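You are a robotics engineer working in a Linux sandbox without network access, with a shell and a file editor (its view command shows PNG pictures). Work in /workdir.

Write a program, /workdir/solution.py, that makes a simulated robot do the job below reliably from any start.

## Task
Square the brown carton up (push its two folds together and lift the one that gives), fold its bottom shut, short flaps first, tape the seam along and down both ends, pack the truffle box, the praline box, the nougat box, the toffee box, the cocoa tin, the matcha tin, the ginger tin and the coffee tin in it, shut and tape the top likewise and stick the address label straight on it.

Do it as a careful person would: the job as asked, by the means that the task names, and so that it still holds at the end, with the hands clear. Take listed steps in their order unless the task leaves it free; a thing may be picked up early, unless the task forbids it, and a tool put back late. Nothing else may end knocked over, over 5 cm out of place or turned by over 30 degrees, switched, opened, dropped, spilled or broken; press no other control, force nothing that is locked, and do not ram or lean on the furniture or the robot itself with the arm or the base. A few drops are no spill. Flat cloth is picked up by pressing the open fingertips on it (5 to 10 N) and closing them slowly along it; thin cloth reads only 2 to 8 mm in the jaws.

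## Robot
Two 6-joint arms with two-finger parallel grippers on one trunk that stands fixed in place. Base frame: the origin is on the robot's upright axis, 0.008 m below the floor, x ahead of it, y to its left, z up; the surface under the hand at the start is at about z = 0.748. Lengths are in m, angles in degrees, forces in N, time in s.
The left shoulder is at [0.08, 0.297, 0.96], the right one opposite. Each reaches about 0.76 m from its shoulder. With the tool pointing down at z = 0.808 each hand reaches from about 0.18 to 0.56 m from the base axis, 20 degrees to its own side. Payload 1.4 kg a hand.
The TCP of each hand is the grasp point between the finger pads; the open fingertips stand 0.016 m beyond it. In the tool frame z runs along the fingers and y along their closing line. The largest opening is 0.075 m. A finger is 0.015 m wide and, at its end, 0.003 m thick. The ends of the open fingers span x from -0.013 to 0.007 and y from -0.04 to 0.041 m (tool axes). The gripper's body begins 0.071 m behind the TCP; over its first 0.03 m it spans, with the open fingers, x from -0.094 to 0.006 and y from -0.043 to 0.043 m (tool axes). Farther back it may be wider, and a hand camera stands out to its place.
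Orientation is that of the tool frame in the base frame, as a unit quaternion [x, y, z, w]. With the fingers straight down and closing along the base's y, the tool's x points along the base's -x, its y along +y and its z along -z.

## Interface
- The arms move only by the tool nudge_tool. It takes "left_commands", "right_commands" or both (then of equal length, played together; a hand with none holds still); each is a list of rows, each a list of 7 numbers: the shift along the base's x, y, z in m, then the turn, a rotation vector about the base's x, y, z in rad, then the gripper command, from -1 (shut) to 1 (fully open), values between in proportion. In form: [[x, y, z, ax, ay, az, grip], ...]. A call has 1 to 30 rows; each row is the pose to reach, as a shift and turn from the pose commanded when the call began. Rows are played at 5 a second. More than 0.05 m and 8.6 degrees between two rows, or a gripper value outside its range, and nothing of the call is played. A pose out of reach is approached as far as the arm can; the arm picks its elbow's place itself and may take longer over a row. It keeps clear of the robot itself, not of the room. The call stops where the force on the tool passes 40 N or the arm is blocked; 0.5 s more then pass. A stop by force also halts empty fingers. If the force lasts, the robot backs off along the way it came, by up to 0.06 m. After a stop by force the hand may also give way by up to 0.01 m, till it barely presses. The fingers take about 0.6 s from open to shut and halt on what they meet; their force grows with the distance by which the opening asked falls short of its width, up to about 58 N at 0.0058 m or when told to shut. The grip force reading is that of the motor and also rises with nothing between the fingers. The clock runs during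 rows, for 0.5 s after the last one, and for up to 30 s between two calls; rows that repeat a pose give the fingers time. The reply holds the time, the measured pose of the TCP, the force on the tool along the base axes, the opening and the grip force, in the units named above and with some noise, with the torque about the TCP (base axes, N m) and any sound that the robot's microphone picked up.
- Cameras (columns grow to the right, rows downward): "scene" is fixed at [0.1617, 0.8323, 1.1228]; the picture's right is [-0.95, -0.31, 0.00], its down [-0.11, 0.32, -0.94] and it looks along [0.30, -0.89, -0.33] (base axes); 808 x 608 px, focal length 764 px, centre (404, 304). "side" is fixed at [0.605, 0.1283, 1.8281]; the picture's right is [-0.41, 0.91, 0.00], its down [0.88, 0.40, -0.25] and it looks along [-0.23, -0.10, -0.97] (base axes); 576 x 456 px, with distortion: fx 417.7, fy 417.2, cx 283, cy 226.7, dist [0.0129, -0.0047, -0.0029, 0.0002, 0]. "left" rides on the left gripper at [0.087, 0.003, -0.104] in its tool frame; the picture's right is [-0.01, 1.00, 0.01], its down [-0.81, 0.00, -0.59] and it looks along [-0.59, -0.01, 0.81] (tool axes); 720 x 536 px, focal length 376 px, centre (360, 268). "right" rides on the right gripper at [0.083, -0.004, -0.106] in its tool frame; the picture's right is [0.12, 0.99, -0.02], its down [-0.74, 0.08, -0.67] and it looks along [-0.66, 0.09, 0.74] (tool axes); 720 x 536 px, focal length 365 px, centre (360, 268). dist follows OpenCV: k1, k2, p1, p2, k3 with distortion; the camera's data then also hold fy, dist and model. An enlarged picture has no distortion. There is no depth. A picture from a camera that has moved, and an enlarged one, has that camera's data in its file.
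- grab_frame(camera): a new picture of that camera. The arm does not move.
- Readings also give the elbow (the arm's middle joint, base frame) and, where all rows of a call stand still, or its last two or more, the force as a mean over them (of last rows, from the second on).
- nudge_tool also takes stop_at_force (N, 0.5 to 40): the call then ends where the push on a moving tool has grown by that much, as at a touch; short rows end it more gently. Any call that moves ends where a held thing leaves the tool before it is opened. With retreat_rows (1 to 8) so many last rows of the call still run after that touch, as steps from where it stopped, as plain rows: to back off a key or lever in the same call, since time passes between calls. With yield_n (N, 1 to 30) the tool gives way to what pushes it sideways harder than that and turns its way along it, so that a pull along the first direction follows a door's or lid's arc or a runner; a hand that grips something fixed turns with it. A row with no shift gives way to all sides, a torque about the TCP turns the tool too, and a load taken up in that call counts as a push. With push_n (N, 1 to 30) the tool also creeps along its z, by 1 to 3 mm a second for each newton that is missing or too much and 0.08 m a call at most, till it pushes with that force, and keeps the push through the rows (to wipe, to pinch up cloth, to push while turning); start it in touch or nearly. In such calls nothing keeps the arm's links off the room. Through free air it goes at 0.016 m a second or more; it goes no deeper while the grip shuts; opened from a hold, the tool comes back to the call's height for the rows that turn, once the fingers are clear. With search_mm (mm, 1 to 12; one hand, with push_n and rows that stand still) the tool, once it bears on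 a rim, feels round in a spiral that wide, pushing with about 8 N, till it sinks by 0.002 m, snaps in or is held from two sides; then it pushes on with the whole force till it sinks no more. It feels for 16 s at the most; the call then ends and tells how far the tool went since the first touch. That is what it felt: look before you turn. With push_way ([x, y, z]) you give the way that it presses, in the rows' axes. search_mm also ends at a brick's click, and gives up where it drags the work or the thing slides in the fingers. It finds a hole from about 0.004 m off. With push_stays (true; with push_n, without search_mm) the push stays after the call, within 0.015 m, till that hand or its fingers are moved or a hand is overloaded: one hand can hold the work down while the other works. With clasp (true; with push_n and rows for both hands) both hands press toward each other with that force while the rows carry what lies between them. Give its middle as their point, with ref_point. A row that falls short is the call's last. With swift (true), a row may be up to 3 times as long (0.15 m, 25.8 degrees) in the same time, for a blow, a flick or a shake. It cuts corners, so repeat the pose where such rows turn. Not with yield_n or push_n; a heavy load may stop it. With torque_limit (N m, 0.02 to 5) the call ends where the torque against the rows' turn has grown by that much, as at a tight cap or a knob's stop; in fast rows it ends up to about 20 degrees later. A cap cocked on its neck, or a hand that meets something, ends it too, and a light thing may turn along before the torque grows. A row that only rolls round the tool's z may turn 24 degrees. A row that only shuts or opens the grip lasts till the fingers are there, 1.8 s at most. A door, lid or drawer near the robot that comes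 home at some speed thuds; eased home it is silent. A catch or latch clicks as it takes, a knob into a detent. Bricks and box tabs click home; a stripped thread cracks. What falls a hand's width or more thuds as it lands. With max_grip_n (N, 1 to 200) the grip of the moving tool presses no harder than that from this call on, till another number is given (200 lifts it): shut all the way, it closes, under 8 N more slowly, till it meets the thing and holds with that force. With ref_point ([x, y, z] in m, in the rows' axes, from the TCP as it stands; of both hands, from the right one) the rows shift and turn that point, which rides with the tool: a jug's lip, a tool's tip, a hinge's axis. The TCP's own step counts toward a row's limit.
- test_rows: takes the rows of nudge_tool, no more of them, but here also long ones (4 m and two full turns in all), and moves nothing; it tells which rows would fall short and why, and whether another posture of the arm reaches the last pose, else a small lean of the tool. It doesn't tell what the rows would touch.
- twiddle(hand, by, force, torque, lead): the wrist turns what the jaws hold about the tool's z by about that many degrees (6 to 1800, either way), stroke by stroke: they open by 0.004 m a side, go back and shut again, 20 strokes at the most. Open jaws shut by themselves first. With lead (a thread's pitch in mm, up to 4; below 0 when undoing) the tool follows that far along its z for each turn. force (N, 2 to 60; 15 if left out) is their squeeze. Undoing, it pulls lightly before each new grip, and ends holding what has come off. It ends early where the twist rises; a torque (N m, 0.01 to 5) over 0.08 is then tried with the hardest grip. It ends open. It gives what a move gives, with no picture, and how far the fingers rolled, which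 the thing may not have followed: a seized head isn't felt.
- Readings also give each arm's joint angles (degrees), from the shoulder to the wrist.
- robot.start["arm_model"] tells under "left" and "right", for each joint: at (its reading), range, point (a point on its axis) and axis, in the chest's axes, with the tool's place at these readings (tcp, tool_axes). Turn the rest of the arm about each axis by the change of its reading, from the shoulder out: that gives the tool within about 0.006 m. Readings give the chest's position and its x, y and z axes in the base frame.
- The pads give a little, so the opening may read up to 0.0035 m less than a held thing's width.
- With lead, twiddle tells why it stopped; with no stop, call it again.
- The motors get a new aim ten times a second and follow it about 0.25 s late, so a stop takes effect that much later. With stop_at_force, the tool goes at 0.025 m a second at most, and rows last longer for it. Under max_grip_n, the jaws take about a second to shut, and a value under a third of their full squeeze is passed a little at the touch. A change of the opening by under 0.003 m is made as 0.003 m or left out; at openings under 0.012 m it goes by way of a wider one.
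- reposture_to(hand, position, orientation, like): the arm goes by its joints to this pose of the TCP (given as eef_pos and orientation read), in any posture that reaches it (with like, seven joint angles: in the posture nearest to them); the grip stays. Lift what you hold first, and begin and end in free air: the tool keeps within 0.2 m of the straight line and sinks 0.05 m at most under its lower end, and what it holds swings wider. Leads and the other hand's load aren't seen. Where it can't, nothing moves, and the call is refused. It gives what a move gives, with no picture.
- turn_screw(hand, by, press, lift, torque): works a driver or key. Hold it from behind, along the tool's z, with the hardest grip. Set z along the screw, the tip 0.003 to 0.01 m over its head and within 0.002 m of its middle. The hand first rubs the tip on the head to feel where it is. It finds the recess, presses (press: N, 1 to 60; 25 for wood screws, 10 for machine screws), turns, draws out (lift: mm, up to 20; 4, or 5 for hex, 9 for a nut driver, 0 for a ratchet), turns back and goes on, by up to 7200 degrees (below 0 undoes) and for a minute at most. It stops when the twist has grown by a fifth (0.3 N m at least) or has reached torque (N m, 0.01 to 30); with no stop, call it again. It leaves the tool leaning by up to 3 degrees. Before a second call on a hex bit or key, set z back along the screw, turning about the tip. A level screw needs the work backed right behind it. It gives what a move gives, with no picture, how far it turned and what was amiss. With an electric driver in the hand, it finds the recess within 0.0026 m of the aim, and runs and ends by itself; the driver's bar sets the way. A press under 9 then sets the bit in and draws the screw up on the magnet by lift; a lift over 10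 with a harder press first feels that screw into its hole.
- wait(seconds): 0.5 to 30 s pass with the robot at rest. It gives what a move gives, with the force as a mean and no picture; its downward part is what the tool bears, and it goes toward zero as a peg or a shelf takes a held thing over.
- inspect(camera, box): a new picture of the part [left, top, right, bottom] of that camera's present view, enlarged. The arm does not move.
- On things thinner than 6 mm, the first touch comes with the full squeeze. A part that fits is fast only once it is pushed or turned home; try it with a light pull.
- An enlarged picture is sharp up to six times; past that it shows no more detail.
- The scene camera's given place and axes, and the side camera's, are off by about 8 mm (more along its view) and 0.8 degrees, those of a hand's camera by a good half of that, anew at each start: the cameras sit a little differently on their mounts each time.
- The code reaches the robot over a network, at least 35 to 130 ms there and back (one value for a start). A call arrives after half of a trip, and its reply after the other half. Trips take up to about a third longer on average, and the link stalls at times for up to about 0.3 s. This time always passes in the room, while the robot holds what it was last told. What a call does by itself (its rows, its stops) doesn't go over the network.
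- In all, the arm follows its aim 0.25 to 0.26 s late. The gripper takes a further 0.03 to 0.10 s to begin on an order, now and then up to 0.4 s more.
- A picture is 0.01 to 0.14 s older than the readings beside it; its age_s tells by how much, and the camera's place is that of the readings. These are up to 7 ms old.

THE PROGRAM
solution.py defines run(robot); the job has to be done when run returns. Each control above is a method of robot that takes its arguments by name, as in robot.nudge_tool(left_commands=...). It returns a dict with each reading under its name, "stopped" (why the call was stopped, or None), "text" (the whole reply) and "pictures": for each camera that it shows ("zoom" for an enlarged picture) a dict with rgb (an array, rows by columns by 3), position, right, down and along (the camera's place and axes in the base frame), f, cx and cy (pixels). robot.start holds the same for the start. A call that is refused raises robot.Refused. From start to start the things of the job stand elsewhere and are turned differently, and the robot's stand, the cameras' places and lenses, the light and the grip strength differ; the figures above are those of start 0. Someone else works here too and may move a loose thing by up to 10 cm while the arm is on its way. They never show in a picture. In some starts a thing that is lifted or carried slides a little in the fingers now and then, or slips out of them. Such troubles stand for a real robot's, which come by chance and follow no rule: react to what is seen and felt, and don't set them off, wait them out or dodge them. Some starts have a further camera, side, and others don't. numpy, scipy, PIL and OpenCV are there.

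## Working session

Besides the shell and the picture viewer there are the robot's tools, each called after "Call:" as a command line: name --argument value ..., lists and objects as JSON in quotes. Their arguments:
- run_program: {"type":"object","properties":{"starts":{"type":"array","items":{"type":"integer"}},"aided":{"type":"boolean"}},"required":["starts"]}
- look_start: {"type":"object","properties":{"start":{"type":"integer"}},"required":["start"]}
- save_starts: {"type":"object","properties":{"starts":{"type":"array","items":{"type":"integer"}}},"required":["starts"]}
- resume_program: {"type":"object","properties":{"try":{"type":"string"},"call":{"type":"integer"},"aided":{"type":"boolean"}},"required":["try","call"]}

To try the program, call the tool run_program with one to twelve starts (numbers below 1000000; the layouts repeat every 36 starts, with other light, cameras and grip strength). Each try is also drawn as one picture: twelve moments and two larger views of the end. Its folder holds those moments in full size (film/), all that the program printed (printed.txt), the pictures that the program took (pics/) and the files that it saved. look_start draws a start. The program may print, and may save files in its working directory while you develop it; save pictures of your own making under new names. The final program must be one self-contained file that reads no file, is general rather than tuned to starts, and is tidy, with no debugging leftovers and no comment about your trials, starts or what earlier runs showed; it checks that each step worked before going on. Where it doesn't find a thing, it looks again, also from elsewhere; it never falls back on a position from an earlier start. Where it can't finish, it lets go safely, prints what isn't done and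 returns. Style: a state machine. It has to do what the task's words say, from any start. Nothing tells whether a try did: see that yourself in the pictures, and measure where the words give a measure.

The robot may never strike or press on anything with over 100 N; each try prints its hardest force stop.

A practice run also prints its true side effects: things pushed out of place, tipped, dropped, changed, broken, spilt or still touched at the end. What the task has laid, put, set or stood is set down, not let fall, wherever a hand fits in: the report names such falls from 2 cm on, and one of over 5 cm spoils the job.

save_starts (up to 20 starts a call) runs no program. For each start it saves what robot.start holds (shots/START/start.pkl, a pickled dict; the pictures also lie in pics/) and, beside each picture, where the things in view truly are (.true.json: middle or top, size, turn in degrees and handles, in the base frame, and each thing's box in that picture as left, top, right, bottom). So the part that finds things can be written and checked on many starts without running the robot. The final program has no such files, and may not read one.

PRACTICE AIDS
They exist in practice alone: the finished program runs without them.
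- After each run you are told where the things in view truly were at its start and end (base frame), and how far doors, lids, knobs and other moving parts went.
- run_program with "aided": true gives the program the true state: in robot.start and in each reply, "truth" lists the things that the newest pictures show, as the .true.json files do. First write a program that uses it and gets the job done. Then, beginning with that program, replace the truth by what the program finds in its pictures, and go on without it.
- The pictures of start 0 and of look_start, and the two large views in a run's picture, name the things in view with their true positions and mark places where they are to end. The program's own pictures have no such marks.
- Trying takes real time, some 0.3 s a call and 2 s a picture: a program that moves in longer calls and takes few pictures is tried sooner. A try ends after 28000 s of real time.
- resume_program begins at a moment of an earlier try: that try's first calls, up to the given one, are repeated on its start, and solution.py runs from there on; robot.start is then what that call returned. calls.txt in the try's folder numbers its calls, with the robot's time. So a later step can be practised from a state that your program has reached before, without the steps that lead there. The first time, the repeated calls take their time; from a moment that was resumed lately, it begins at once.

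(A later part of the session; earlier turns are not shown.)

```bash
cd /workdir && cat src/90_work.py
```

```text
# ---------------------------------------------------------------- working on the carton

FLOOR = BOARD - WALL
PLACES = [(Box, x, y, FLOOR) for x in (-.033, .033) for y in (.02, -.02)] + [(Tin, x, 0, FLOOR) for x in (-.033, .033)] + [
    (Tin, 0, y, FLOOR + Good.HEIGHT) for y in (.039, -.039)]
PACKING_RANGE, SHUTTING_RANGE = ((.42, .05), -120), (((.43, -.125), -47), ((.475, -.125), -47))


def tilts(place):
    """The tilts of the hand at which it fits between the short flaps, with a good at this place."""
    return (7, 9, 11) if place[1] else (-8, -4)


class Worker(Mover):
    """Squares, folds, tapes, tips, packs and labels."""

    # where the work is done

    def either(self, plan, carton, least=0.):
        return finest(plan.best(arm, carton.pose, self.surroundings(), None, least) for arm in self.arms)

    def holding(self, carton, grip=gun_grip(True)):
        """The left hand's steps while the gun goes along: it holds the flaps shut, then the carton steady."""
        hand = np.vstack([hand_balls(.02), self.gun.balls(grip.inv())])
        return [plan.best(self.left, carton.pose, self.fixed(), Step(1, self.right, [rolling(grip, *k).within(carton.pose) for k in part], hand).swept)
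                for plan, part in ((shutting_plan(), TAPING[:4]), (dab_plan(*STEADY), TAPING[3:]))]

    def fit_for_taping(self, carton, least=0.):
        merit = self.room_for(carton)
        if merit > least:
            merit = min(merit, taping_plan().best(self.right, carton.pose, self.fixed(), None, least).merit)
        return min(merit, *(step.merit for step in self.holding(carton))) if merit > least else merit

    def fit_for_shutting(self, carton, least=0.):
        """How well the hands can fold and tape a carton that stands like this."""
        merit = self.fit_for_taping(carton, least)
        for plan in [*map(edge_plan, ENDS + SIDES), *map(squeeze_plan, ENDS)]:
            if merit > least:
                merit = min(merit, self.either(plan, carton, least).merit)
        return merit

    def packing(self, carton, place, tilt, least=0.):
        return packing_plan(tilt, *place[1:], place[0] is Box).best(self.left, carton.pose, self.surroundings(), None, least)

    def fit_for_packing(self, carton, least=0.):
        merit = self.room_for(carton)
        for place in PLACES:
            if merit > least:
                merit = min(merit, finest(self.packing(carton, place, tilt, least / 2.5) for tilt in tilts(place)).merit * 2.5)
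        return merit

    def work_place(self, carton, packing):
        """The best place for the carton to be shut in, or packed in. It is best amid the range that the arms allow."""
        fitness, (middle, usual), (far, turn) = (self.fit_for_packing, PACKING_RANGE, (2, 600)) if packing else (
            self.fit_for_shutting, SHUTTING_RANGE[carton.closed], (.25, 40))
        others, choices = np.vstack([self.gun.balls(self.gun.pose)[::4, :3]] + [good.pose.p for good in self.goods if not good.packed]), []
        for foot, change in product(self.grid((.28, .58), (-.22, .3), .015), np.linspace(-1, 1, 9) * (40 if packing else 12)):
            crowd = (Block(flat(foot, usual + change), (LONG / 2, SHORT / 2, 1)).distance(others) < .05).sum()
            choices.append((1 - .05 * crowd - norm(foot[:2] - middle) / far - abs(change) / turn, (foot, usual + change)))
        place = pick_best(choices, lambda place, least: fitness(carton.placed(*place), least), .6)
        check(place, 'there is no place to work on the carton')
        return carton.placed(*place)

    # squaring

    def squaring(self, blocks):
        """Both hands' steps, and the carton as it will lie after them."""
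        carton = self.carton
        fold = carton.pose @ (vec(-LONG / 2, 0, -WALL / 2) - heading(carton.corner) * SHORT / 2)
        base, start = flat((*fold[:2], self.table.z), carton.pose.yaw), round(carton.corner) if carton.corner > 6 else 2
        options = [[squaring_plan(arm.side, off, start).best(arm, base, self.table.blocks(.011) + blocks[1:]) for arm in self.arms]
                   for off in (0, -.02, .02, -.035, .035)]
        return (max(options, key=lambda steps: round(min(step.merit for step in steps) * 4 + .4)),
                carton.changed(None, 75).placed(base @ (X * .18), base.yaw, True))

    def course(self):
        """The room that it takes to square the flat carton, stand it up and work on it."""
        steps, carton = self.squaring(self.fixed())
        check(min(step.merit for step in steps) > 0, 'the hands do not reach the folds')
        parts = [*steps, carton]
        while carton.lying:
            carton, steps, stages = self.next_rest(carton, self.places[0])
            parts += steps + stages
            check(len(parts) < 25, 'there is no way to stand the carton up')
        for a, b in zip([carton] + self.places, self.places):
            parts += [between(a.facing(b.pose.yaw), b, share) for share in (.25, .5, .75, 1)]
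        return np.vstack([zone_of(*parts, wider=.012), [(*self.feeder.pose @ (-X * far), .03) for far in (.05, .09, .13)]])

    def open_up(self, harder):
        """Push the two folds together, lift the right one, and bend the walls over so that they stay up."""
        carton, (left, right) = self.carton, self.arms
        steps, opened = self.squaring(self.fixed())
        check(min(step.merit for step in steps) > 0, 'the hands do not reach the folds')
        self.make_room(zone_of(*steps))
        self.approach(*steps, opening=0)
        self.confirm_carton()
        ways = {step.arm: step.aims for step in steps}
        if carton.corner < 6:
            self.go({arm: (way[1] + Z * (self.table.z - (way[1].pose @ way[1].at)[2] - .004)).exerting(-Z * 4)
                     for arm, way in ways.items()}, speed=.03, hold=2)
            ways = {arm: [aim + Z * ((arm.pose @ arm.aim.at)[2] - self.table.z) for aim in way] for arm, way in ways.items()}
        self.go({arm: way[1] for arm, way in ways.items()}, speed=.03, hold=1)
        self.settle(left, right, tolerance=.001)
        along = carton.pose.R[:, 0]
        self.go({arm: way[2].exerting() + along * arm.side * .006 for arm, way in ways.items()}, speed=.03, hold=1)
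        for first, last, share in ((2, 3, .35), (2, 4, harder), (4, 7, 1)):
            self.go({arm: [aim.exerting(aim.force * share) for aim in way[first:last]] for arm, way in ways.items()}, speed=.035, hold=1)
            if abs((left.lag() - right.lag()) @ along) > .025:
                self.go({arm: [aim.exerting() for aim in way[last - 1::-1]] for arm, way in ways.items()}, speed=.05)
                raise Trouble('the folds did not give')
        self.go({arm: way[7:] for arm, way in ways.items()}, speed=.045, hold=15)
        self.go({right: [*ways[right][:-len(BENDING) - 1:-1], ways[right][-len(BENDING)] + along * .1]}, speed=.04)
        self.carton, self.likely = opened, [carton, opened.changed(None, 35).placed(opened.foot, carton.pose.yaw, True)]
        self.back_off({left: -left.aim.pose.R[:, 2] * .03, right: Z * .05})

    def shearing(self, target, sides, shift, turn, least=0.):
        """Both hands' steps that shear the tube past square by two flaps and bring it back to a target, and its stages."""
        carton, steps = self.carton, []
        over, last = (139, 94) if carton.corner < 90 else (75, 87)
        start, end = (np.r_[k.foot, k.pose.yaw, corner] for k, corner in ((carton, carton.corner), (target, last)))
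        middle = np.r_[end[:3] + shift, end[3] + turn, over]
        stages = [carton.changed(None, k[4]).placed(k[:3], k[3]) for k in (start, *np.linspace(start, middle, 5), *np.linspace(middle, end, 4)[1:])]
        merit, model = min(map(self.room_for, stages[3:])) * 2, Carton(corner=round(carton.corner))
        for arm, side in zip(self.arms, sides):
            if merit <= least:
                return [Step()], stages
            frames = [stage.hinge(side)[0] @ model.hinge(side)[0].inv() for stage in stages]
            other = Step(1, self.left, steps[0].aims[:2], steps[0].hand).swept if steps else None
            steps.append(pinch_plan(side, model.corner, (0,) * 8).best(arm, frames, self.surroundings(), other, least))
            merit = min(merit, steps[-1].merit)
        steps[0].merit = min(merit, ease(gap_between(*(step.balls for step in steps)).min())) if merit > 0 else merit
        return steps, stages

    def true_up(self, target):
        """Bend the standing tube's creases till it stays square, and set it at a target. Tells whether the hands could."""
        choices = [(1 - math.hypot(x, y) * 2 - abs(turn + 30) / 300, (sides, vec(x, y, 0), turn)) for sides, x, y, turn in product(
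            (('back', 'right'), ('back', 'front'), ('left', 'right'), ('left', 'front')), (-.04, 0, .04), (-.04, 0, .04), (0, -15, -30, -45))]
        choice = pick_best(choices, lambda choice, least: self.shearing(target, *choice, least)[0][0].merit, .7)
        if not choice:
            return False
        steps, stages = self.shearing(target, *choice)
        self.make_room(zone_of(*steps, *stages))
        self.pinch(*steps)
        self.carton, self.likely = stages[-1], [self.carton]
        self.go({step.arm: step.aims[2:6] for step in steps}, speed=.07, spin=25, hold=5)
        self.go({step.arm: step.aims[6:] for step in steps}, speed=.06, spin=20, hold=2)
        self.unpinch(*self.arms)
        return True

    # folding

    def bend(self, side):
        """Press a flap down by its free edge."""
        carton = self.carton
        step = self.either(edge_plan(side, round(carton.folds[side])), carton)
        check(step.merit > 0, f'the hands cannot get at the {side} flap')
        arm, (above, first, *way) = step.arm, step.aims
        self.approach(step, opening=0)
        self.confirm_carton()
        self.go({arm: first.exerting(-Z * 2)}, speed=.03, hold=1)
        self.carton, self.likely = carton.changed(**{side: 65 if side in ENDS else 45}), [carton, carton.changed(**{side: 25})]
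        jammed = False
        for i, aim in enumerate(way):
            lag = arm.lag()
            jammed = lag[2] < -.016 and i < len(way) - 3
            if jammed:
                break
            lag[2] *= i > 2
            arm.correct(.8 * lag)
            self.go({arm: aim}, speed=.05, hold=1)
        arm.bias = np.zeros(6)
        self.go({arm: [arm.aim.exerting(), arm.aim.exerting() + Z * (above.pose.p[2] - arm.aim.pose.p[2])]}, speed=.045)
        return not jammed

    def crease(self, side, opening):
        """Squeeze a short flap against its wall, so that it stays down."""
        step = self.either(squeeze_plan(side), self.carton)
        check(step.merit > 0, f'the hands cannot get at the {side} flap')
        arm, aims = step.arm, step.aims
        self.approach(step, opening=Arm.FULL)
        self.confirm_carton()
        self.go({arm: aims[1:3]}, speed=.05, hold=1)
        check(norm(arm.lag()) < .02, f'the jaws do not get over the {side} wall')
        for width in (.05, .03, opening, opening):
            self.go({arm: aims[3].exerting(opening=width)}, hold=3, max_grip_n=200)
        self.go({arm: [aim.exerting(opening=Arm.FULL) for aim in aims[2::-1]]}, speed=.035)
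        self.carton, self.likely = self.carton.changed(**{side: 93}), [self.carton]

    # taping

    def press_roller(self, x, z, pitch, force):
        """Roll the gun to a point of the seam, pressing. The left hand pushes back against it."""
        carton, (left, right) = self.carton, self.arms
        aim = rolling(right.grip, x, z, pitch, force).within(carton.pose)
        backing = left.aim.exerting(Z * left.aim.force[2] - aim.force * (.5, .5, 0))
        stopped = self.go({right: aim, left: backing}, speed=.04, hold=1)
        lag = right.lag()
        astray = lag - unit(aim.force) * (lag @ unit(aim.force))
        check(not stopped and norm(astray) < .022 and norm(lag) < .03, 'the roller left its course')
        right.correct(astray * .5)

    def float_roller(self, pitch, *points):
        """Lead the roller through points close to the carton."""
        arm = self.right
        aims = [rolling(arm.grip, x, z, pitch).within(self.carton.pose) for x, z in points]
        self.go({arm: aims, self.left: self.left.aim.exerting(Z * self.left.aim.force[2])}, speed=.04, hold=1)
        for _ in range(4):
            if norm(arm.lag()) < .003:
                return
            arm.correct(arm.lag())
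            self.play({arm: [arm.aim] * 2})
        check(norm(arm.lag()) < .008, 'the roller does not get round the edge')

    def roll_tape(self):
        """With the gun in the right hand: hold the long flaps shut and tape up one end, along the seam and down the other."""
        carton, (left, right), wide, high = self.carton, self.arms, AT_WALL + .005, ON_TOP + .004
        hold, steady = self.holding(carton, right.grip)
        check(min(hold.merit, steady.merit) > 0, 'the left hand cannot hold the flaps down')
        self.move(right, rolling(right.grip, *TAPING[0]).within(carton.pose).pose)
        right.busy = True
        self.approach(hold, opening=Arm.FULL)
        self.confirm_carton()
        self.go({left: hold.aims[1:]}, speed=.04, hold=2)
        check(left.lag()[2] > -.012, 'the long flaps do not shut')
        self.carton, self.likely = carton.changed(**SHUT), [carton]
        self.float_roller(10, (wide, -.058))
        for z in (-.058, -.042, -.025, -.008):
            self.press_roller(AT_WALL, z, 10, -X * 5.5)
        self.float_roller(10, (wide, -.008), (wide, .01), (.122, high), (.104, high))
        for point in ((.104, ON_TOP, 10), TAPING[3]):
            self.press_roller(*point, -Z * 6)
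        self.back_off({left: Z * .03})
        self.dab(steady.aims[0], 18)
        for point in (*TAPING[4:6], (-.08, ON_TOP, -42), TAPING[6]):
            self.press_roller(*point, -Z * 6)
        self.float_roller(-55, (-.1, high), (-.122, high), (-wide, .012))
        self.float_roller(-55, (-wide, -.01))
        for z in (-.01, -.026, -.042, -.058, -.072):
            self.press_roller(-AT_WALL, z, -55, X * 6)
        self.cut_tape()
        self.back_off({left: Z * .03})
        self.move(left, raised(left, 45))
        self.back_off({right: Z * .08})
        right.busy = False

    def cut_tape(self):
        """Tip the gun onto its blade, and draw it away till the tape has parted."""
        self.heard = []
        for pitch, force in ((-47, 5), (-41, 6), (-40, 8), (-39, 10), (-38, 11)):
            if 'snap' not in self.heard:
                self.press_roller(-AT_WALL, -.072, pitch, X * force)
        self.float_roller(-40, (-AT_WALL - .03, -.072))

    def dab(self, aim, force):
        """The left fingertips come down on a point and press."""
        self.travel({self.left: aim.pose + Z * .015}, self.blocks(), 0, .012)
        self.settle(self.left)
        self.go({self.left: [aim.exerting(-Z * 2), aim.exerting(-Z * force)]}, speed=.04, hold=2)

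    # turning the carton over

    def tipping(self, start, goal, least=0.):
        """Both hands' steps to lift the carton by two points off its middle and lay it on its side."""
        first, last = start.pose @ PIVOT, goal.pose @ vec(0, -PIVOT[1], -WALL - PIVOT[2])
        tall, ahead = math.hypot(SHORT / 2 + BOARD - PIVOT[1], WALL + FLAP + PIVOT[2]), -goal.pose.R[:, 2]
        foot = vec(*last[:2], self.table.z) - ahead * tall * .45
        points = [first, vec(*first[:2], self.table.z + tall + .004), foot + Z * (tall + .01)]
        points += [foot + tall * (Z * cos(a) + ahead * sin(a)) - Z * .004 for a in (5, 15, 27)] + [last - Z * .003]
        frames = [flat(point, (goal if i > 1 else start).pose.yaw) for i, point in enumerate(points)]
        return [pivot_plan(arm.side).best(arm, frames, self.surroundings(), None, least) for arm in self.arms]

    def tip_over(self, target):
        """Lay the carton, which stands on its open flaps, on its side with those toward the robot, or first slide it round for that."""
        start, model = self.carton, Carton(closed=True)

        def merit(choice, least):
            goal = model.placed(*choice, True)
            value = self.room_for(goal)
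            if value > least:
                value = min(value, *(step.merit for step in self.tipping(start, goal, least)))
            if value > least:
                value = min(value, self.fit_for_standing(goal, target, least))
            return value

        choices = [(1 - norm(foot - start.foot) * 2 - abs(turn) / 250, (foot + heading(start.pose.yaw + turn + 90) * .04, start.pose.yaw + turn))
                   for foot in self.grid((.3, .6), (-.2, .2), .03) for turn in range(-75, 16, 15)]
        choice = pick_best(choices, merit, .65)
        if start.pose.yaw > -60 and (not choice or merit(choice, 0) < .4):
            return self.slide(self.sliding_goal(start, lambda goal, _: (start.pose.yaw - goal.pose.yaw) / 50))
        check(choice, 'there is no room to turn the carton over')
        goal = model.placed(*choice, True)
        steps = self.tipping(start, goal)
        self.make_room(zone_of(goal, start.placed((start.foot + goal.foot) / 2, (start.pose.yaw + choice[1]) / 2)))
        inward = {step.arm: [step.arm.side * (goal if i > 1 else start).pose.R[:, 0] for i in range(7)] for step in steps}
        self.approach(*(Step(1, step.arm, [step.aims[0] + inward[step.arm][0] * -.02]) for step in steps), opening=0)
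        self.confirm_carton()
        self.go({step.arm: [step.aims[0], step.aims[0].exerting(inward[step.arm][0] * 8)] for step in steps}, speed=.04, hold=2)
        self.carton, self.likely = goal, [start]
        self.go({step.arm: [aim.exerting(way * 8 + Z * .45) for aim, way in zip(step.aims, inward[step.arm])] for step in steps},
                speed=.05, spin=15, hold=2)
        self.go({step.arm: [step.aims[-1], step.aims[-1] + inward[step.arm][-1] * -.025] for step in steps}, speed=.04)

    # packing

    def stow(self, good, place, tilt):
        """Put a good in its place in the carton. A box is then pushed against the long wall."""
        arm, step = self.left, self.packing(self.carton, place, tilt)
        self.take_good(good, self.picking(good, tilt, OFF_MIDDLE))
        self.lift(arm)
        self.approach(step)
        check(arm.width > good.WIDTHS[0], f'the {good.name} slipped from the jaws')
        thought, self.carton = self.carton, self.confirm_carton()
        aims = [aim.within(self.carton.pose @ thought.pose.inv()) for aim in step.aims]
        self.lower(Step(1, arm, aims[:5], step.hand))
        self.release(arm, arm.width + .012)
        good.packed = True
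        self.go({arm: aims[5]}, speed=.06)
        if isinstance(good, Box):
            self.go({arm: [aims[5].exerting(opening=0), aims[6]]}, speed=.06, hold=2)
            self.settle(arm, tolerance=.003, tries=1)
            self.go({arm: aims[7:]}, speed=.05, hold=1)
            self.settle(arm, tries=1)
            self.play({arm: [arm.aim.exerting(opening=opening) for opening in (.015, .03, .045, .055, .06, .06, .06, .05)]})
        self.go({arm: aims[3::-1]})

    # labelling

    def labelling(self, carton, least=0.):
        """A merit; the steps that take the label, lay it on a long flap and hold it there; its place on the carton and in the jaws."""
        blocks, best = self.surroundings(), (least,)
        for skew, turn in product(range(-60, 31, 15), (1, -1)):
            take = label_plan(skew * turn, turn, False).best(self.right, self.feeder.pose + Z * (Feeder.HEIGHT + .002), blocks + carton.blocks())
            worth = min(take.merit * 1.4, 1) * (1.6 - abs(skew) / 200)
            for place in (flat((0, y, BOARD), yaw) for y, yaw in product((-.04, .04), (180, 0)) if worth > 0):
                lay = label_plan(skew * turn, turn, True).best(self.right, carton.pose @ place, blocks + carton.blocks(SIDES), None, best[0] / worth)
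                if lay.merit > 0:
                    hold = dab_plan(tuple((place @ (X * .035))[:2].round(3))).best(self.left, carton.pose, blocks, lay.swept)
                    if worth * min(lay.merit, hold.merit) > best[0]:
                        best = worth * min(lay.merit, hold.merit), take, lay, hold, place, label_grip(skew * turn, turn, 0, 0)
        return best

    def take_label(self, step):
        arm = self.right
        self.approach(step, opening=.036)
        slip = self.confirm(self.feeder, arm)
        near, there, *off = (aim.within(slip) for aim in step.aims)
        self.go({arm: near}, speed=.04, hold=1)
        self.settle(arm)
        self.go({arm: there}, speed=.04, hold=1)
        check(norm(arm.lag()) < .008, 'the jaws do not get onto the label')
        self.settle(arm, tries=2)
        self.play({arm: [there.exerting(opening=opening) for opening in (.028, .02, .012, 0, 0, 0, 0)]}, max_grip_n=200)
        self.go({arm: off}, speed=.04, hold=1)

    def stick_label(self, take, lay, hold, place, grip):
        """Take the label from its feeder, lay it on the carton and press it down."""
        left, right = self.arms
        if not right.held:
            self.take_label(take)
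            right.held, right.grip = Label('label'), grip
        self.move(right, lay.aims[0].pose + Z * .02)
        self.go({right: lay.aims[0]}, speed=.04, hold=1)
        self.settle(right)
        self.go({right: lay.aims[1:-3]}, speed=.03, hold=1)
        right.held, right.busy = None, True
        self.dab(hold.aims[0], 6)
        self.jaws(right, .012, hold=3)
        self.go({right: lay.aims[-3:]}, speed=.03)
        left.busy, right.busy = True, False
        self.move(right, raised(right, -35))
        left.busy = False
        for along in (.018, 0, -.018, -.038):
            self.back_off({left: Z * .025})
            press = dab_plan(tuple((place @ (X * along))[:2].round(3))).best(left, self.carton.pose, self.surroundings())
            check(press.merit > 0, 'the hand cannot press the label down')
            self.dab(press.aims[0], 6)
        self.back_off({left: Z * .025})
```

```bash
cd /workdir && cat src/2_rig.py dev/spy.py dev/lg.sh dev/tr.sh
```

```text
# ---------------------------------------------------------------- moving the arms

class Trouble(Exception):
    """A step did not work."""


class Moved(Trouble):
    """A thing is not where it was thought to be."""


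class Aim:
    """A way point: tool pose, the force to exert at a tool point there, and the jaws' opening (None: as before)."""

    def __init__(self, pose, force=(0, 0, 0), opening=None, at=TIP):
        self.pose, self.force, self.opening, self.at = pose, np.array(force, float), opening, at

    def __add__(self, shift):
        return Aim(self.pose + shift, self.force, self.opening, self.at)

    def exerting(self, force=(0, 0, 0), opening=None):
        return Aim(self.pose, force, opening, self.at)

    def within(self, frame):
        return Aim(frame @ self.pose, frame.R @ self.force, self.opening, self.at)

    def toward(self, other, s):
        pose = self.pose.toward(other.pose, s)
        start, end = self.pose @ other.at, other.pose @ other.at
        return Aim(tip_at(start + (end - start) * s, pose.R, other.at), self.force + (other.force - self.force) * s,
                   other.opening, other.at)


class Arm:
    FULL = .075
    MOST = np.radians([5, 5, 5, 14, 14, 8])

    def __init__(self, name, model, reading):
        self.name, self.model, self.chest = name, model, Pose(reading['chest position'])
        self.chain = self.nominal = Chain(model, self.chest)
        self.side, self.errors = np.sign(self.chain.base[1]), np.zeros(15)
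        self.held, self.grip, self.busy = None, None, False
        self.read(reading)
        self.opening = self.width
        self.restart()

    def calibrate(self, errors):
        """Take these errors into account: six joint offsets, the base's shift, the camera's shift and turn."""
        q = self.solve(self.aim.pose)[0] + errors[:6] - self.errors[:6]
        self.errors, self.chain = errors, Chain(self.model, self.chest + errors[6:9])
        self.aim = Aim(self.chain.pose(q), self.aim.force, None, self.aim.at)

    def camera(self, read_q, mount, errors=None):
        """Where the hand's camera truly is at these joint readings."""
        errors = self.errors if errors is None else errors
        return self.nominal.pose(read_q + errors[:6]) @ mount @ twist(errors[9:]) + errors[6:9]

    def read(self, reading):
        key = self.name + '_'
        self.read_pose = Pose(reading[key + 'eef_pos'], Rotation.from_quat(reading[key + 'orientation']).as_matrix())
        self.read_q = self.nominal.solve(self.read_pose)[0]
        self.force = np.array(reading.get(key + 'mean force', reading[key + 'ft_force']))
        self.width, self.squeeze = reading[key + 'gripper_width'], reading[key + 'gripper_force']

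    def restart(self):
        """After a stop the arm is told to stay where it is."""
        self.command, self.aim, self.bias = self.read_pose, Aim(self.pose), np.zeros(6)

    @property
    def q(self):
        return self.read_q + self.errors[:6]

    @property
    def pose(self):
        return self.chain.pose(self.q)

    def solve(self, pose):
        return self.chain.solve(pose)

    def reach(self, pose):
        return self.solve(pose)[1]

    def hand(self, opening=None):
        balls = hand_balls(self.width if opening is None else opening)
        return np.vstack([balls, self.held.balls(self.grip.inv())]) if self.held else balls

    def balls(self, Q=None, hand=None):
        """The room that the other arm has to leave to this one."""
        centres, radii = self.chain.balls(self.q if Q is None else Q, self.hand() if hand is None else hand)
        return centres, radii + .02 * (np.arange(len(radii)) < len(self.chain.link) + len(hand_balls(0)))

    def row(self, aim):
        """The command that brings the soft arm, with its offsets, to an aim."""
        q = self.solve(aim.pose)[0]
        forces = [(aim.force, aim.pose @ aim.at)]
        if self.held:
            forces.append((Z * self.held.WEIGHT, aim.pose @ self.grip.inv() @ self.held.BALANCE))
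        strain = self.chain.strain(q, forces)
        return self.nominal.pose(np.clip(q + strain + self.bias - self.errors[:6], *(self.chain.limits + (.02, -.02)).T))

    def lag(self):
        """How far the tool's working point is from its aim."""
        return self.aim.pose @ self.aim.at - self.pose @ self.aim.at

    def correct(self, shift=None):
        """Add to the joints' commands what they fell short by, or what shifts the tool by so much."""
        q = self.solve(self.aim.pose)[0]
        self.bias = np.clip(self.bias + (q - self.q if shift is None else self.solve(self.aim.pose + shift)[0] - q), -self.MOST, self.MOST)


class Rig:
    """Both arms and the cameras."""

    def __init__(self, robot, model):
        self.robot, self.heard = robot, []
        self.left, self.right = self.arms = [Arm(name, model[name], robot.start) for name in ('left', 'right')]

    def other(self, arm):
        return self.right if arm is self.left else self.left

    def call(self, name, **arguments):
        try:
            reply = getattr(self.robot, name)(**arguments)
        except self.robot.Refused as refusal:
            raise Trouble(f'{name} was refused: {refusal}')
        self.heard += [line[7:] for line in reply['text'].split('\n') if line.startswith('heard: ')]
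        if 'left_eef_pos' in reply:
            for arm in self.arms:
                arm.read(reply)
        return reply

    def play(self, rows, **options):
        """Play rows of aims, equally many for each arm. Returns why it stopped early, or None."""
        lists = {}
        for arm, aims in rows.items():
            lists[arm], opening = [], arm.opening
            for aim in aims:
                if arm.reach(aim.pose) < -1:
                    raise Trouble(f'the {arm.name} hand does not reach {np.round(aim.pose.p, 3)}')
                opening = opening if aim.opening is None else aim.opening
                lists[arm].append((arm.row(aim), opening, aim))
        steps = [{arm: (arm.command, arm.opening, arm.aim) for arm in lists}]
        for row in zip(*lists.values()):
            last, row = steps[-1], dict(zip(lists, row))
            n = max(int(max(norm(row[a][0].p - last[a][0].p) / .048, angle(row[a][0].R, last[a][0].R) / 8.3)) for a in row)
            steps += [{a: (last[a][0].toward(row[a][0], (i + 1) / (n + 1)), *row[a][1:]) for a in row} for i in range(n + 1)]
        for i in range(1, len(steps), 30):
            part = steps[i:i + 30]
            commands = {arm.name + '_commands': [
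                [*map(float, step[arm][0].p - arm.command.p), *map(float, rotvec(step[arm][0].R @ arm.command.R.T)),
                 float(np.clip(2 * step[arm][1] / Arm.FULL - 1, -1, 1))] for step in part] for arm in lists}
            reply = self.call('nudge_tool', **commands, **options)
            stopped = reply['stopped'] or ('out of reach' if 'out of reach' in reply['text'] else None)
            for arm in lists:
                arm.command, arm.opening, arm.aim = part[-1][arm]
                if stopped:
                    arm.restart()
            if stopped:
                return stopped
        return None

    def go(self, ways, speed=.1, spin=30, hold=0, **options):
        """Move along straight lines through way points (poses or aims), the arms in step."""
        ways = {arm: [w if isinstance(w, Aim) else Aim(w) for w in (way if isinstance(way, list) else [way])]
                for arm, way in ways.items()}
        rows, last = {arm: [] for arm in ways}, {arm: arm.aim for arm in ways}
        for i in range(max(map(len, ways.values()))):
            aims = {arm: way[min(i, len(way) - 1)] for arm, way in ways.items()}
            seconds = max(max(norm(a.pose @ a.at - last[arm].pose @ a.at) / speed, angle(a.pose.R, last[arm].pose.R) / spin,
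                              norm(a.force - last[arm].force) / 15) for arm, a in aims.items())
            n = max(1, math.ceil(seconds * 5 - .2))
            for arm, aim in aims.items():
                rows[arm] += [last[arm].toward(aim, (j + 1) / n) for j in range(n)]
            last = aims
        return self.play({arm: row + row[-1:] * hold for arm, row in rows.items()}, **options)

    def jaws(self, arm, opening, hold=2, **options):
        aim = arm.aim
        return self.play({arm: [Aim(aim.pose, aim.force, opening, aim.at)] * (1 + hold)}, **options)

    def settle(self, *arms, tolerance=.0015, tries=4):
        """Make up for friction and load until the tools are where they are aimed."""
        for attempt in range(tries):
            late = [arm for arm in arms if norm(arm.lag()) > tolerance + attempt * .0008]
            if not late:
                return
            for arm in late:
                arm.correct()
            self.play({arm: [arm.aim] * 2 for arm in late})

    def back_off(self, shifts, speed=.08):
        """Take the force off and shift the hands, toward their bases as far as their reach needs."""
        ways = {}
        for arm, shift in shifts.items():
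            inward = unit((arm.chain.base - arm.aim.pose.p) * (1, 1, 0))
            aims = [arm.aim.exerting() + (shift + inward * d) for d in (0, .01, -.01, .02, -.02, .035, .05)]
            ways[arm] = [arm.aim.exerting(), max(aims, key=lambda aim: min(arm.reach(aim.pose), 2))]
        return self.go(ways, speed)

    def space(self, arm, blocks, opening=None, other=True):
        return Space(arm.chain, arm.hand(opening), blocks, self.other(arm).balls() if other else None)

    def travel(self, goals, blocks, opening=None, margin=.02):
        """Bring the hands to poses by a free way: together where that is clear, else one after the other."""
        ends, openings = {}, opening if isinstance(opening, dict) else dict.fromkeys(goals, opening)
        for arm, pose in goals.items():
            ends[arm], reach = arm.solve(pose)
            if reach < 0:
                raise Trouble(f'the {arm.name} hand does not reach {np.round(pose.p, 3)}')
        rows = None
        if len(goals) == 2:
            spaces = {arm: self.space(arm, blocks, openings.get(arm), False) for arm in goals}
            ways = {arm: spaces[arm].route(arm.q, q, margin) for arm, q in ends.items()}
            if all(ways.values()):
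                rows = {arm: joint_rows(spaces[arm], way) for arm, way in ways.items()}
                n = max(map(len, rows.values()))
                rows = {arm: np.array(r + r[-1:] * (n - len(r))) for arm, r in rows.items()}
                gaps = gap_between(*(arm.balls(r) for arm, r in rows.items()))
                if gaps.min() < min(.03, gaps[0] - .002, gaps[-1] - .002):
                    rows = None
        if rows:
            return self.follow(rows, openings)
        waiting = list(goals)
        while waiting:
            for arm in waiting:
                space = self.space(arm, blocks, openings.get(arm))
                way = space.route(arm.q, ends[arm], margin) if len(waiting) == 1 or gap_between(
                    arm.balls(ends[arm]), space.other)[0] > 0 else None
                if way:
                    break
            else:
                raise Trouble(f'no free way for the {arm.name} hand')
            self.follow({arm: joint_rows(space, way)}, openings)
            waiting.remove(arm)

    def follow(self, rows, openings):
        for arm in rows:
            arm.bias = np.zeros(6)
        pause = 2 * any(openings.get(arm) is not None and openings[arm] < arm.width - .015 for arm in rows)
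        stopped = self.play({arm: [Aim(arm.chain.pose(q), opening=openings.get(arm)) for q in [r[0]] * pause + list(r)] for arm, r in rows.items()})
        if stopped:
            raise Trouble(f'an arm was stopped on its way: {stopped}')


def joint_rows(space, way):
    """Rows along joint way points, slow at the ends, at corners and where there is little room."""
    parts = [np.linspace(a, b, int(np.abs(b - a).max() / .03) + 2)[1:] for a, b in zip(way, way[1:])]
    Q = np.vstack([way[0], *parts])
    poses, pace = [space.chain.pose(q) for q in Q], np.interp(space.gaps(Q), (.01, .03), (.35, 1))
    lengths = [max(norm(u.p - v.p) / .04, angle(u.R, v.R) / 8, np.abs(a - b).max() / .15) + 1e-6 for u, v, a, b in zip(poses, poses[1:], Q, Q[1:])]
    pace[np.cumsum([0, *map(len, parts)])] = .3
    far = np.cumsum([0, *lengths])
    pace = (pace + .4 * np.abs(far - far[:, None])).min(1)
    times = np.cumsum([0, *(lengths / pace[1:])])
    return list(np.transpose([np.interp(np.linspace(0, times[-1], int(times[-1]) + 2)[1:], times, joint) for joint in Q.T]))


# ================================================================ development layer
import glob, io, os, pickle, time, traceback
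np.set_printoptions(precision=3, suppress=True, linewidth=170)


def dumps(x):
    class P(pickle.Pickler):
        def persistent_id(s, o):
            if isinstance(o, type) and globals().get(o.__name__) is o and o.__name__ != 'Counter':
                return o.__name__
            if isinstance(o, Colour):
                return next((k for k in ('BROWN', 'RED', 'AMBER', 'NAVY', 'DARK', 'WHITE', 'CREAM') if globals()[k] is o), None)
    f = io.BytesIO(); P(f, 4).dump(x); return f.getvalue()


def load(path):
    class U(pickle.Unpickler):
        def persistent_load(s, k): return globals()[k]
    return U(open(path, 'rb')).load()


shout = print
if '__file__' not in globals() or 'dev' not in __file__:
    def print(*a, **k): shout(*a, file=open('log.txt', 'a'))


def mm(v): return '(' + ','.join('%.0f' % (k * 1e3) for k in v) + ')'


class Spy(Job):
    LOUD = ()

    def __init__(s, robot):
        s.n, s.truth, s.G, s.t, s.cpu = 0, {}, Pose(), 0, time.process_time()
        s.note(robot.start)
        super().__init__(robot)

    def note(s, r):
        s.t = r.get('time', s.t)
        s.truth.update({t['name']: dict(t, n=s.n) for t in r.get('truth') or []})

    def call(s, name, **k):
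        s.n += 1
        r = super().call(name, **k); s.note(r)
        if name == 'nudge_tool':
            s.extra += [l for l in r['text'].split('\n') if not (l.startswith(('left_', 'right_', 'chest', 'time', 'stops so far')) or 'joints allow' in l)]
            open('truths.pkl', 'ab').write(pickle.dumps((s.n, s.truth, [(a.q, a.width, a.force, a.nominal.solve(Pose(a.command.p + k[a.name + '_commands'][-1][:3], Rotation.from_rotvec(k[a.name + '_commands'][-1][3:6]).as_matrix() @ a.command.R))[0] + a.errors[:6] if a.name + '_commands' in k else None, a.bias) for a in s.arms])))
        return r

    def play(s, rows, **k):
        s.extra = []
        stopped = super().play(rows, **k)
        who = [f.name for f in traceback.extract_stack()[:-1] if f.name not in ('play', 'go', 'call', 'follow', 'move', 'approach')][-2:]
        line = '#%d %.0fs %s ' % (s.n, s.t, '.'.join(who)) + ' '.join(
            '%s%s e%s F%s w%.0f' % (a.name[0], mm(a.pose @ a.aim.at - Z * (s.table.z if s.table else 0)), mm(-a.lag()), mm(a.force / 1e3), a.width * 1e3)
            for a in rows) + ' | ' + s.carton_truth() + (' !! %s %s' % (stopped or '', s.extra) if s.extra or stopped else '')
        open('trace.txt', 'a').write(line + '\n')
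        if stopped or any('rip' not in e for e in s.extra): print('  !!', s.n, '.'.join(who), stopped, [e[:90] for e in s.extra])
        return stopped

    def true_carton(s):
        T, c = s.truth, s.carton
        if c is None or 'brown carton back wall' not in T: return None
        middle = s.G @ ((vec(*T['brown carton']['centre']) + T['brown carton back wall']['centre']) / 2)
        flaps = [t for k, t in T.items() if k.endswith('flap')]
        yaw = c.pose.yaw + wrap(T['brown carton']['yaw'] + s.G.yaw - c.pose.yaw, 180)
        c = c.placed(vec(*middle[:2], s.table.z), yaw, c.lying)
        near = {k: min(flaps, key=lambda t: norm(s.G @ vec(*t['pivot']) - c.hinge(k)[0].p)) for k in c.folds}
        return middle, yaw, T['brown carton']['tilt'], T['brown carton left wall']['now'], {k: t['now'] for k, t in near.items()}, near

    def carton_truth(s):
        try:
            middle, yaw, tilt, corner, folds, _ = s.true_carton()
            return 'T%s y%.0f t%.0f c%.0f f%s' % (mm(middle - Z * s.table.z), yaw, tilt, corner, '/'.join('%.0f' % f for f in folds.values()))
        except Exception:
            return ''

    def look(s, arm=None):
        view = super().look(arm); view.name = '%d%s' % (s.n, arm.name[0] if arm else 's')
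        d = dict(view.__dict__, rgb=cv2.imencode('.png', view.rgb, [cv2.IMWRITE_PNG_COMPRESSION, 1])[1], arm=arm and arm.name)
        os.makedirs('v', exist_ok=True); open('v/%s.pkl' % view.name, 'wb').write(dumps((d, s.truth)))
        return view

    def calibrate(s):
        views = super().calibrate()
        t = s.truth.get('brown carton')
        if t:
            s.G = flat(s.carton.foot, s.carton.pose.yaw) @ flat((vec(*t['centre']) + s.truth['brown carton back wall']['centre']) / 2 * (1, 1, 0) + Z * t['foot_top_z'][0], t['yaw']).inv()
            print('gauge', mm(s.G @ s.carton.foot - s.carton.foot), '%.1f' % s.G.yaw)
        return views

    def true_pose(s, thing):
        t = s.truth.get({'tape gun': 'red tape gun', 'label feeder': 'address label'}.get(thing.name, thing.name))
        return t and flat(s.G @ vec(*t['centre']), t.get('yaw', 0) + s.G.yaw + 90 * (thing is s.feeder))

    def compare(s, thing, limit=0):
        t = s.true_pose(thing)
        if t and thing.pose:
            d, a = (thing.pose.p - t.p)[:2], 0 if isinstance(thing, Tin) else wrap(thing.pose.yaw - t.yaw, 90 if isinstance(thing, Box) else 360)
            if norm(d) > limit or abs(a) > limit * 1e3: print('  #%d %s off %s %.0f' % (s.n, thing.name, mm(d), a))

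    def find(s, thing, views):
        r = super().find(thing, views)
        s.compare(thing, .008) if r else print('  not found', thing.name)
        return r

    def confirm(s, thing, arm):
        try: return super().confirm(thing, arm)
        finally: s.compare(thing, .004)

    def fit_carton(s, views, guess):
        share, c = super().fit_carton(views, guess)
        open('fits.pkl', 'ab').write(dumps(([v.name for v in views], guess, s.table.z, s.G, s.truth, s.state)))
        s.fitted = max(getattr(s, 'fitted', (0, 0, 0)), (s.n, share, c), key=lambda k: k[:2])
        return share, c

    def seen(s, tag):
        _, share, c = s.fitted
        print('  #%d %s %.2f %s y%.0f %s c%.0f f%s | %s' % (s.n, tag, share, mm(c.middle - Z * s.table.z), c.pose.yaw, 'LY' if c.lying else 'UP', c.corner,
                                                          '/'.join('%.0f' % f for f in c.folds.values()), s.carton_truth()))

    def see_carton(s, *others):
        try: return super().see_carton(*others)
        finally: s.seen('see')

    def confirm_carton(s, *a):
        try: return super().confirm_carton(*a)
        except Trouble:
            s.seen('CONF'); raise

    def course(s):
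        print('  places', [mm(p.foot[:2]) + '%.0f' % p.pose.yaw for p in s.places]); return super().course()

    def step(s):
        was = s.state
        super().step(); s.keep()
        print('= %s -> %s #%d %.0fs cpu%.0f' % (was, s.state, s.n, s.t, time.process_time() - s.cpu), flush=True)
        if UNTIL(s): s.state = None

    def keep(s):
        robot, s.robot = s.robot, None
        open('s%d.pkl' % s.n, 'wb').write(dumps(s)); s.robot = robot
        open('index.txt', 'a').write('%d %.2f %.4f %.4f\n' % (s.n, s.t, *s.left.read_pose.p[:2]))


def resumed(robot):
    r = robot.start
    for path in sorted(glob.glob('/workdir/runs/*/index.txt'), reverse=True):
        for l in open(path):
            n, t, x, y = map(float, l.split())
            if abs(t - r['time']) < 8 and abs(x - r['left_eef_pos'][0]) + abs(y - r['left_eef_pos'][1]) < .015 and n == RESUME:
                job = load(os.path.dirname(path) + '/s%d.pkl' % n); job.robot, job.cpu = robot, time.process_time(); job.note(r); job.heard = []; [a.read(r) for a in job.arms]
                print('resumed', path[14:-10], n)
                return job
    raise Exception('no state')


def run(robot):
    job = resumed(robot) if robot.start['time'] > 1 else Spy(robot)
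    HOOK(job)
    job.run()
    shout('done', job.done, dict(job.failures), job.n)


def HOOK(job): pass
def UNTIL(job): return False
RESUME = 0
#!/bin/sh
# lg.sh run [starts]: anomalies in the logs
r=$1; shift
for d in $(if [ $# -gt 0 ]; then for s in $@; do echo /workdir/runs/${r}_start$s; done; else ls -d /workdir/runs/${r}_start*; fi); do echo "--- ${d##*/}"; python3 - $d/log.txt <<'PY'
import sys,re
L=open(sys.argv[1]).read().split('\n')
for i,l in enumerate(L):
    if not l or l.startswith(('=','gauge','  places','Not done')) or re.search(r"None \[('heard: (snap|rip)',? ?)+\]",l): continue
    m=re.search(r' off \((-?\d+),(-?\d+)\) (-?\d+)',l)
    if m and max(abs(int(k)) for k in m.groups())<8: continue
    m=re.search(r'see (\S+) \((-?\d+),(-?\d+),\d+\) y(-?\d+) .. c(\d+).*T\((-?\d+),(-?\d+),\d+\) y(-?\d+) t-?\d+ c(\d+)',l)
    if m:
        s,x,y,a,c,X,Y,A,C=map(float,m.groups())
        if max(abs(x-X),abs(y-Y))<7 and abs(a-A)<3 and abs(c-C)<5: continue
    n='' if l[0]==' ' else next((re.search(r'#\d+',k).group()+' ' for k in L[i:] if k.startswith('=')),'')
    print(n+l.strip().replace('; the commanded pose is now the measured one','')[:170])
PY
done
#!/bin/sh
# tr.sh run from to   (repeats of the carton's truth and of the caller are left out)
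awk -v a=$2 -v b=$3 '{n=substr($1,2)+0} n>=a && n<=b' /workdir/runs/$1/trace.txt | python3 -c "
import sys,re
last=who=None
for l in sys.stdin:
    head,_,rest=l.rstrip().partition(' | '); t,_,x=rest.partition(' !! '); n,_,w,h=head.split(' ',3)
    h=re.sub(r'-0([,)])',r'0\1',h).replace('(',' ').replace(')','')
    print(n,'' if w==who else w.split('.')[-1],h,'' if t==last else '|'+t,re.sub(r'[\[\]\x27]|heard: |,? ?stops so far: .','',x)[:40]); last,who=t,w
"
```

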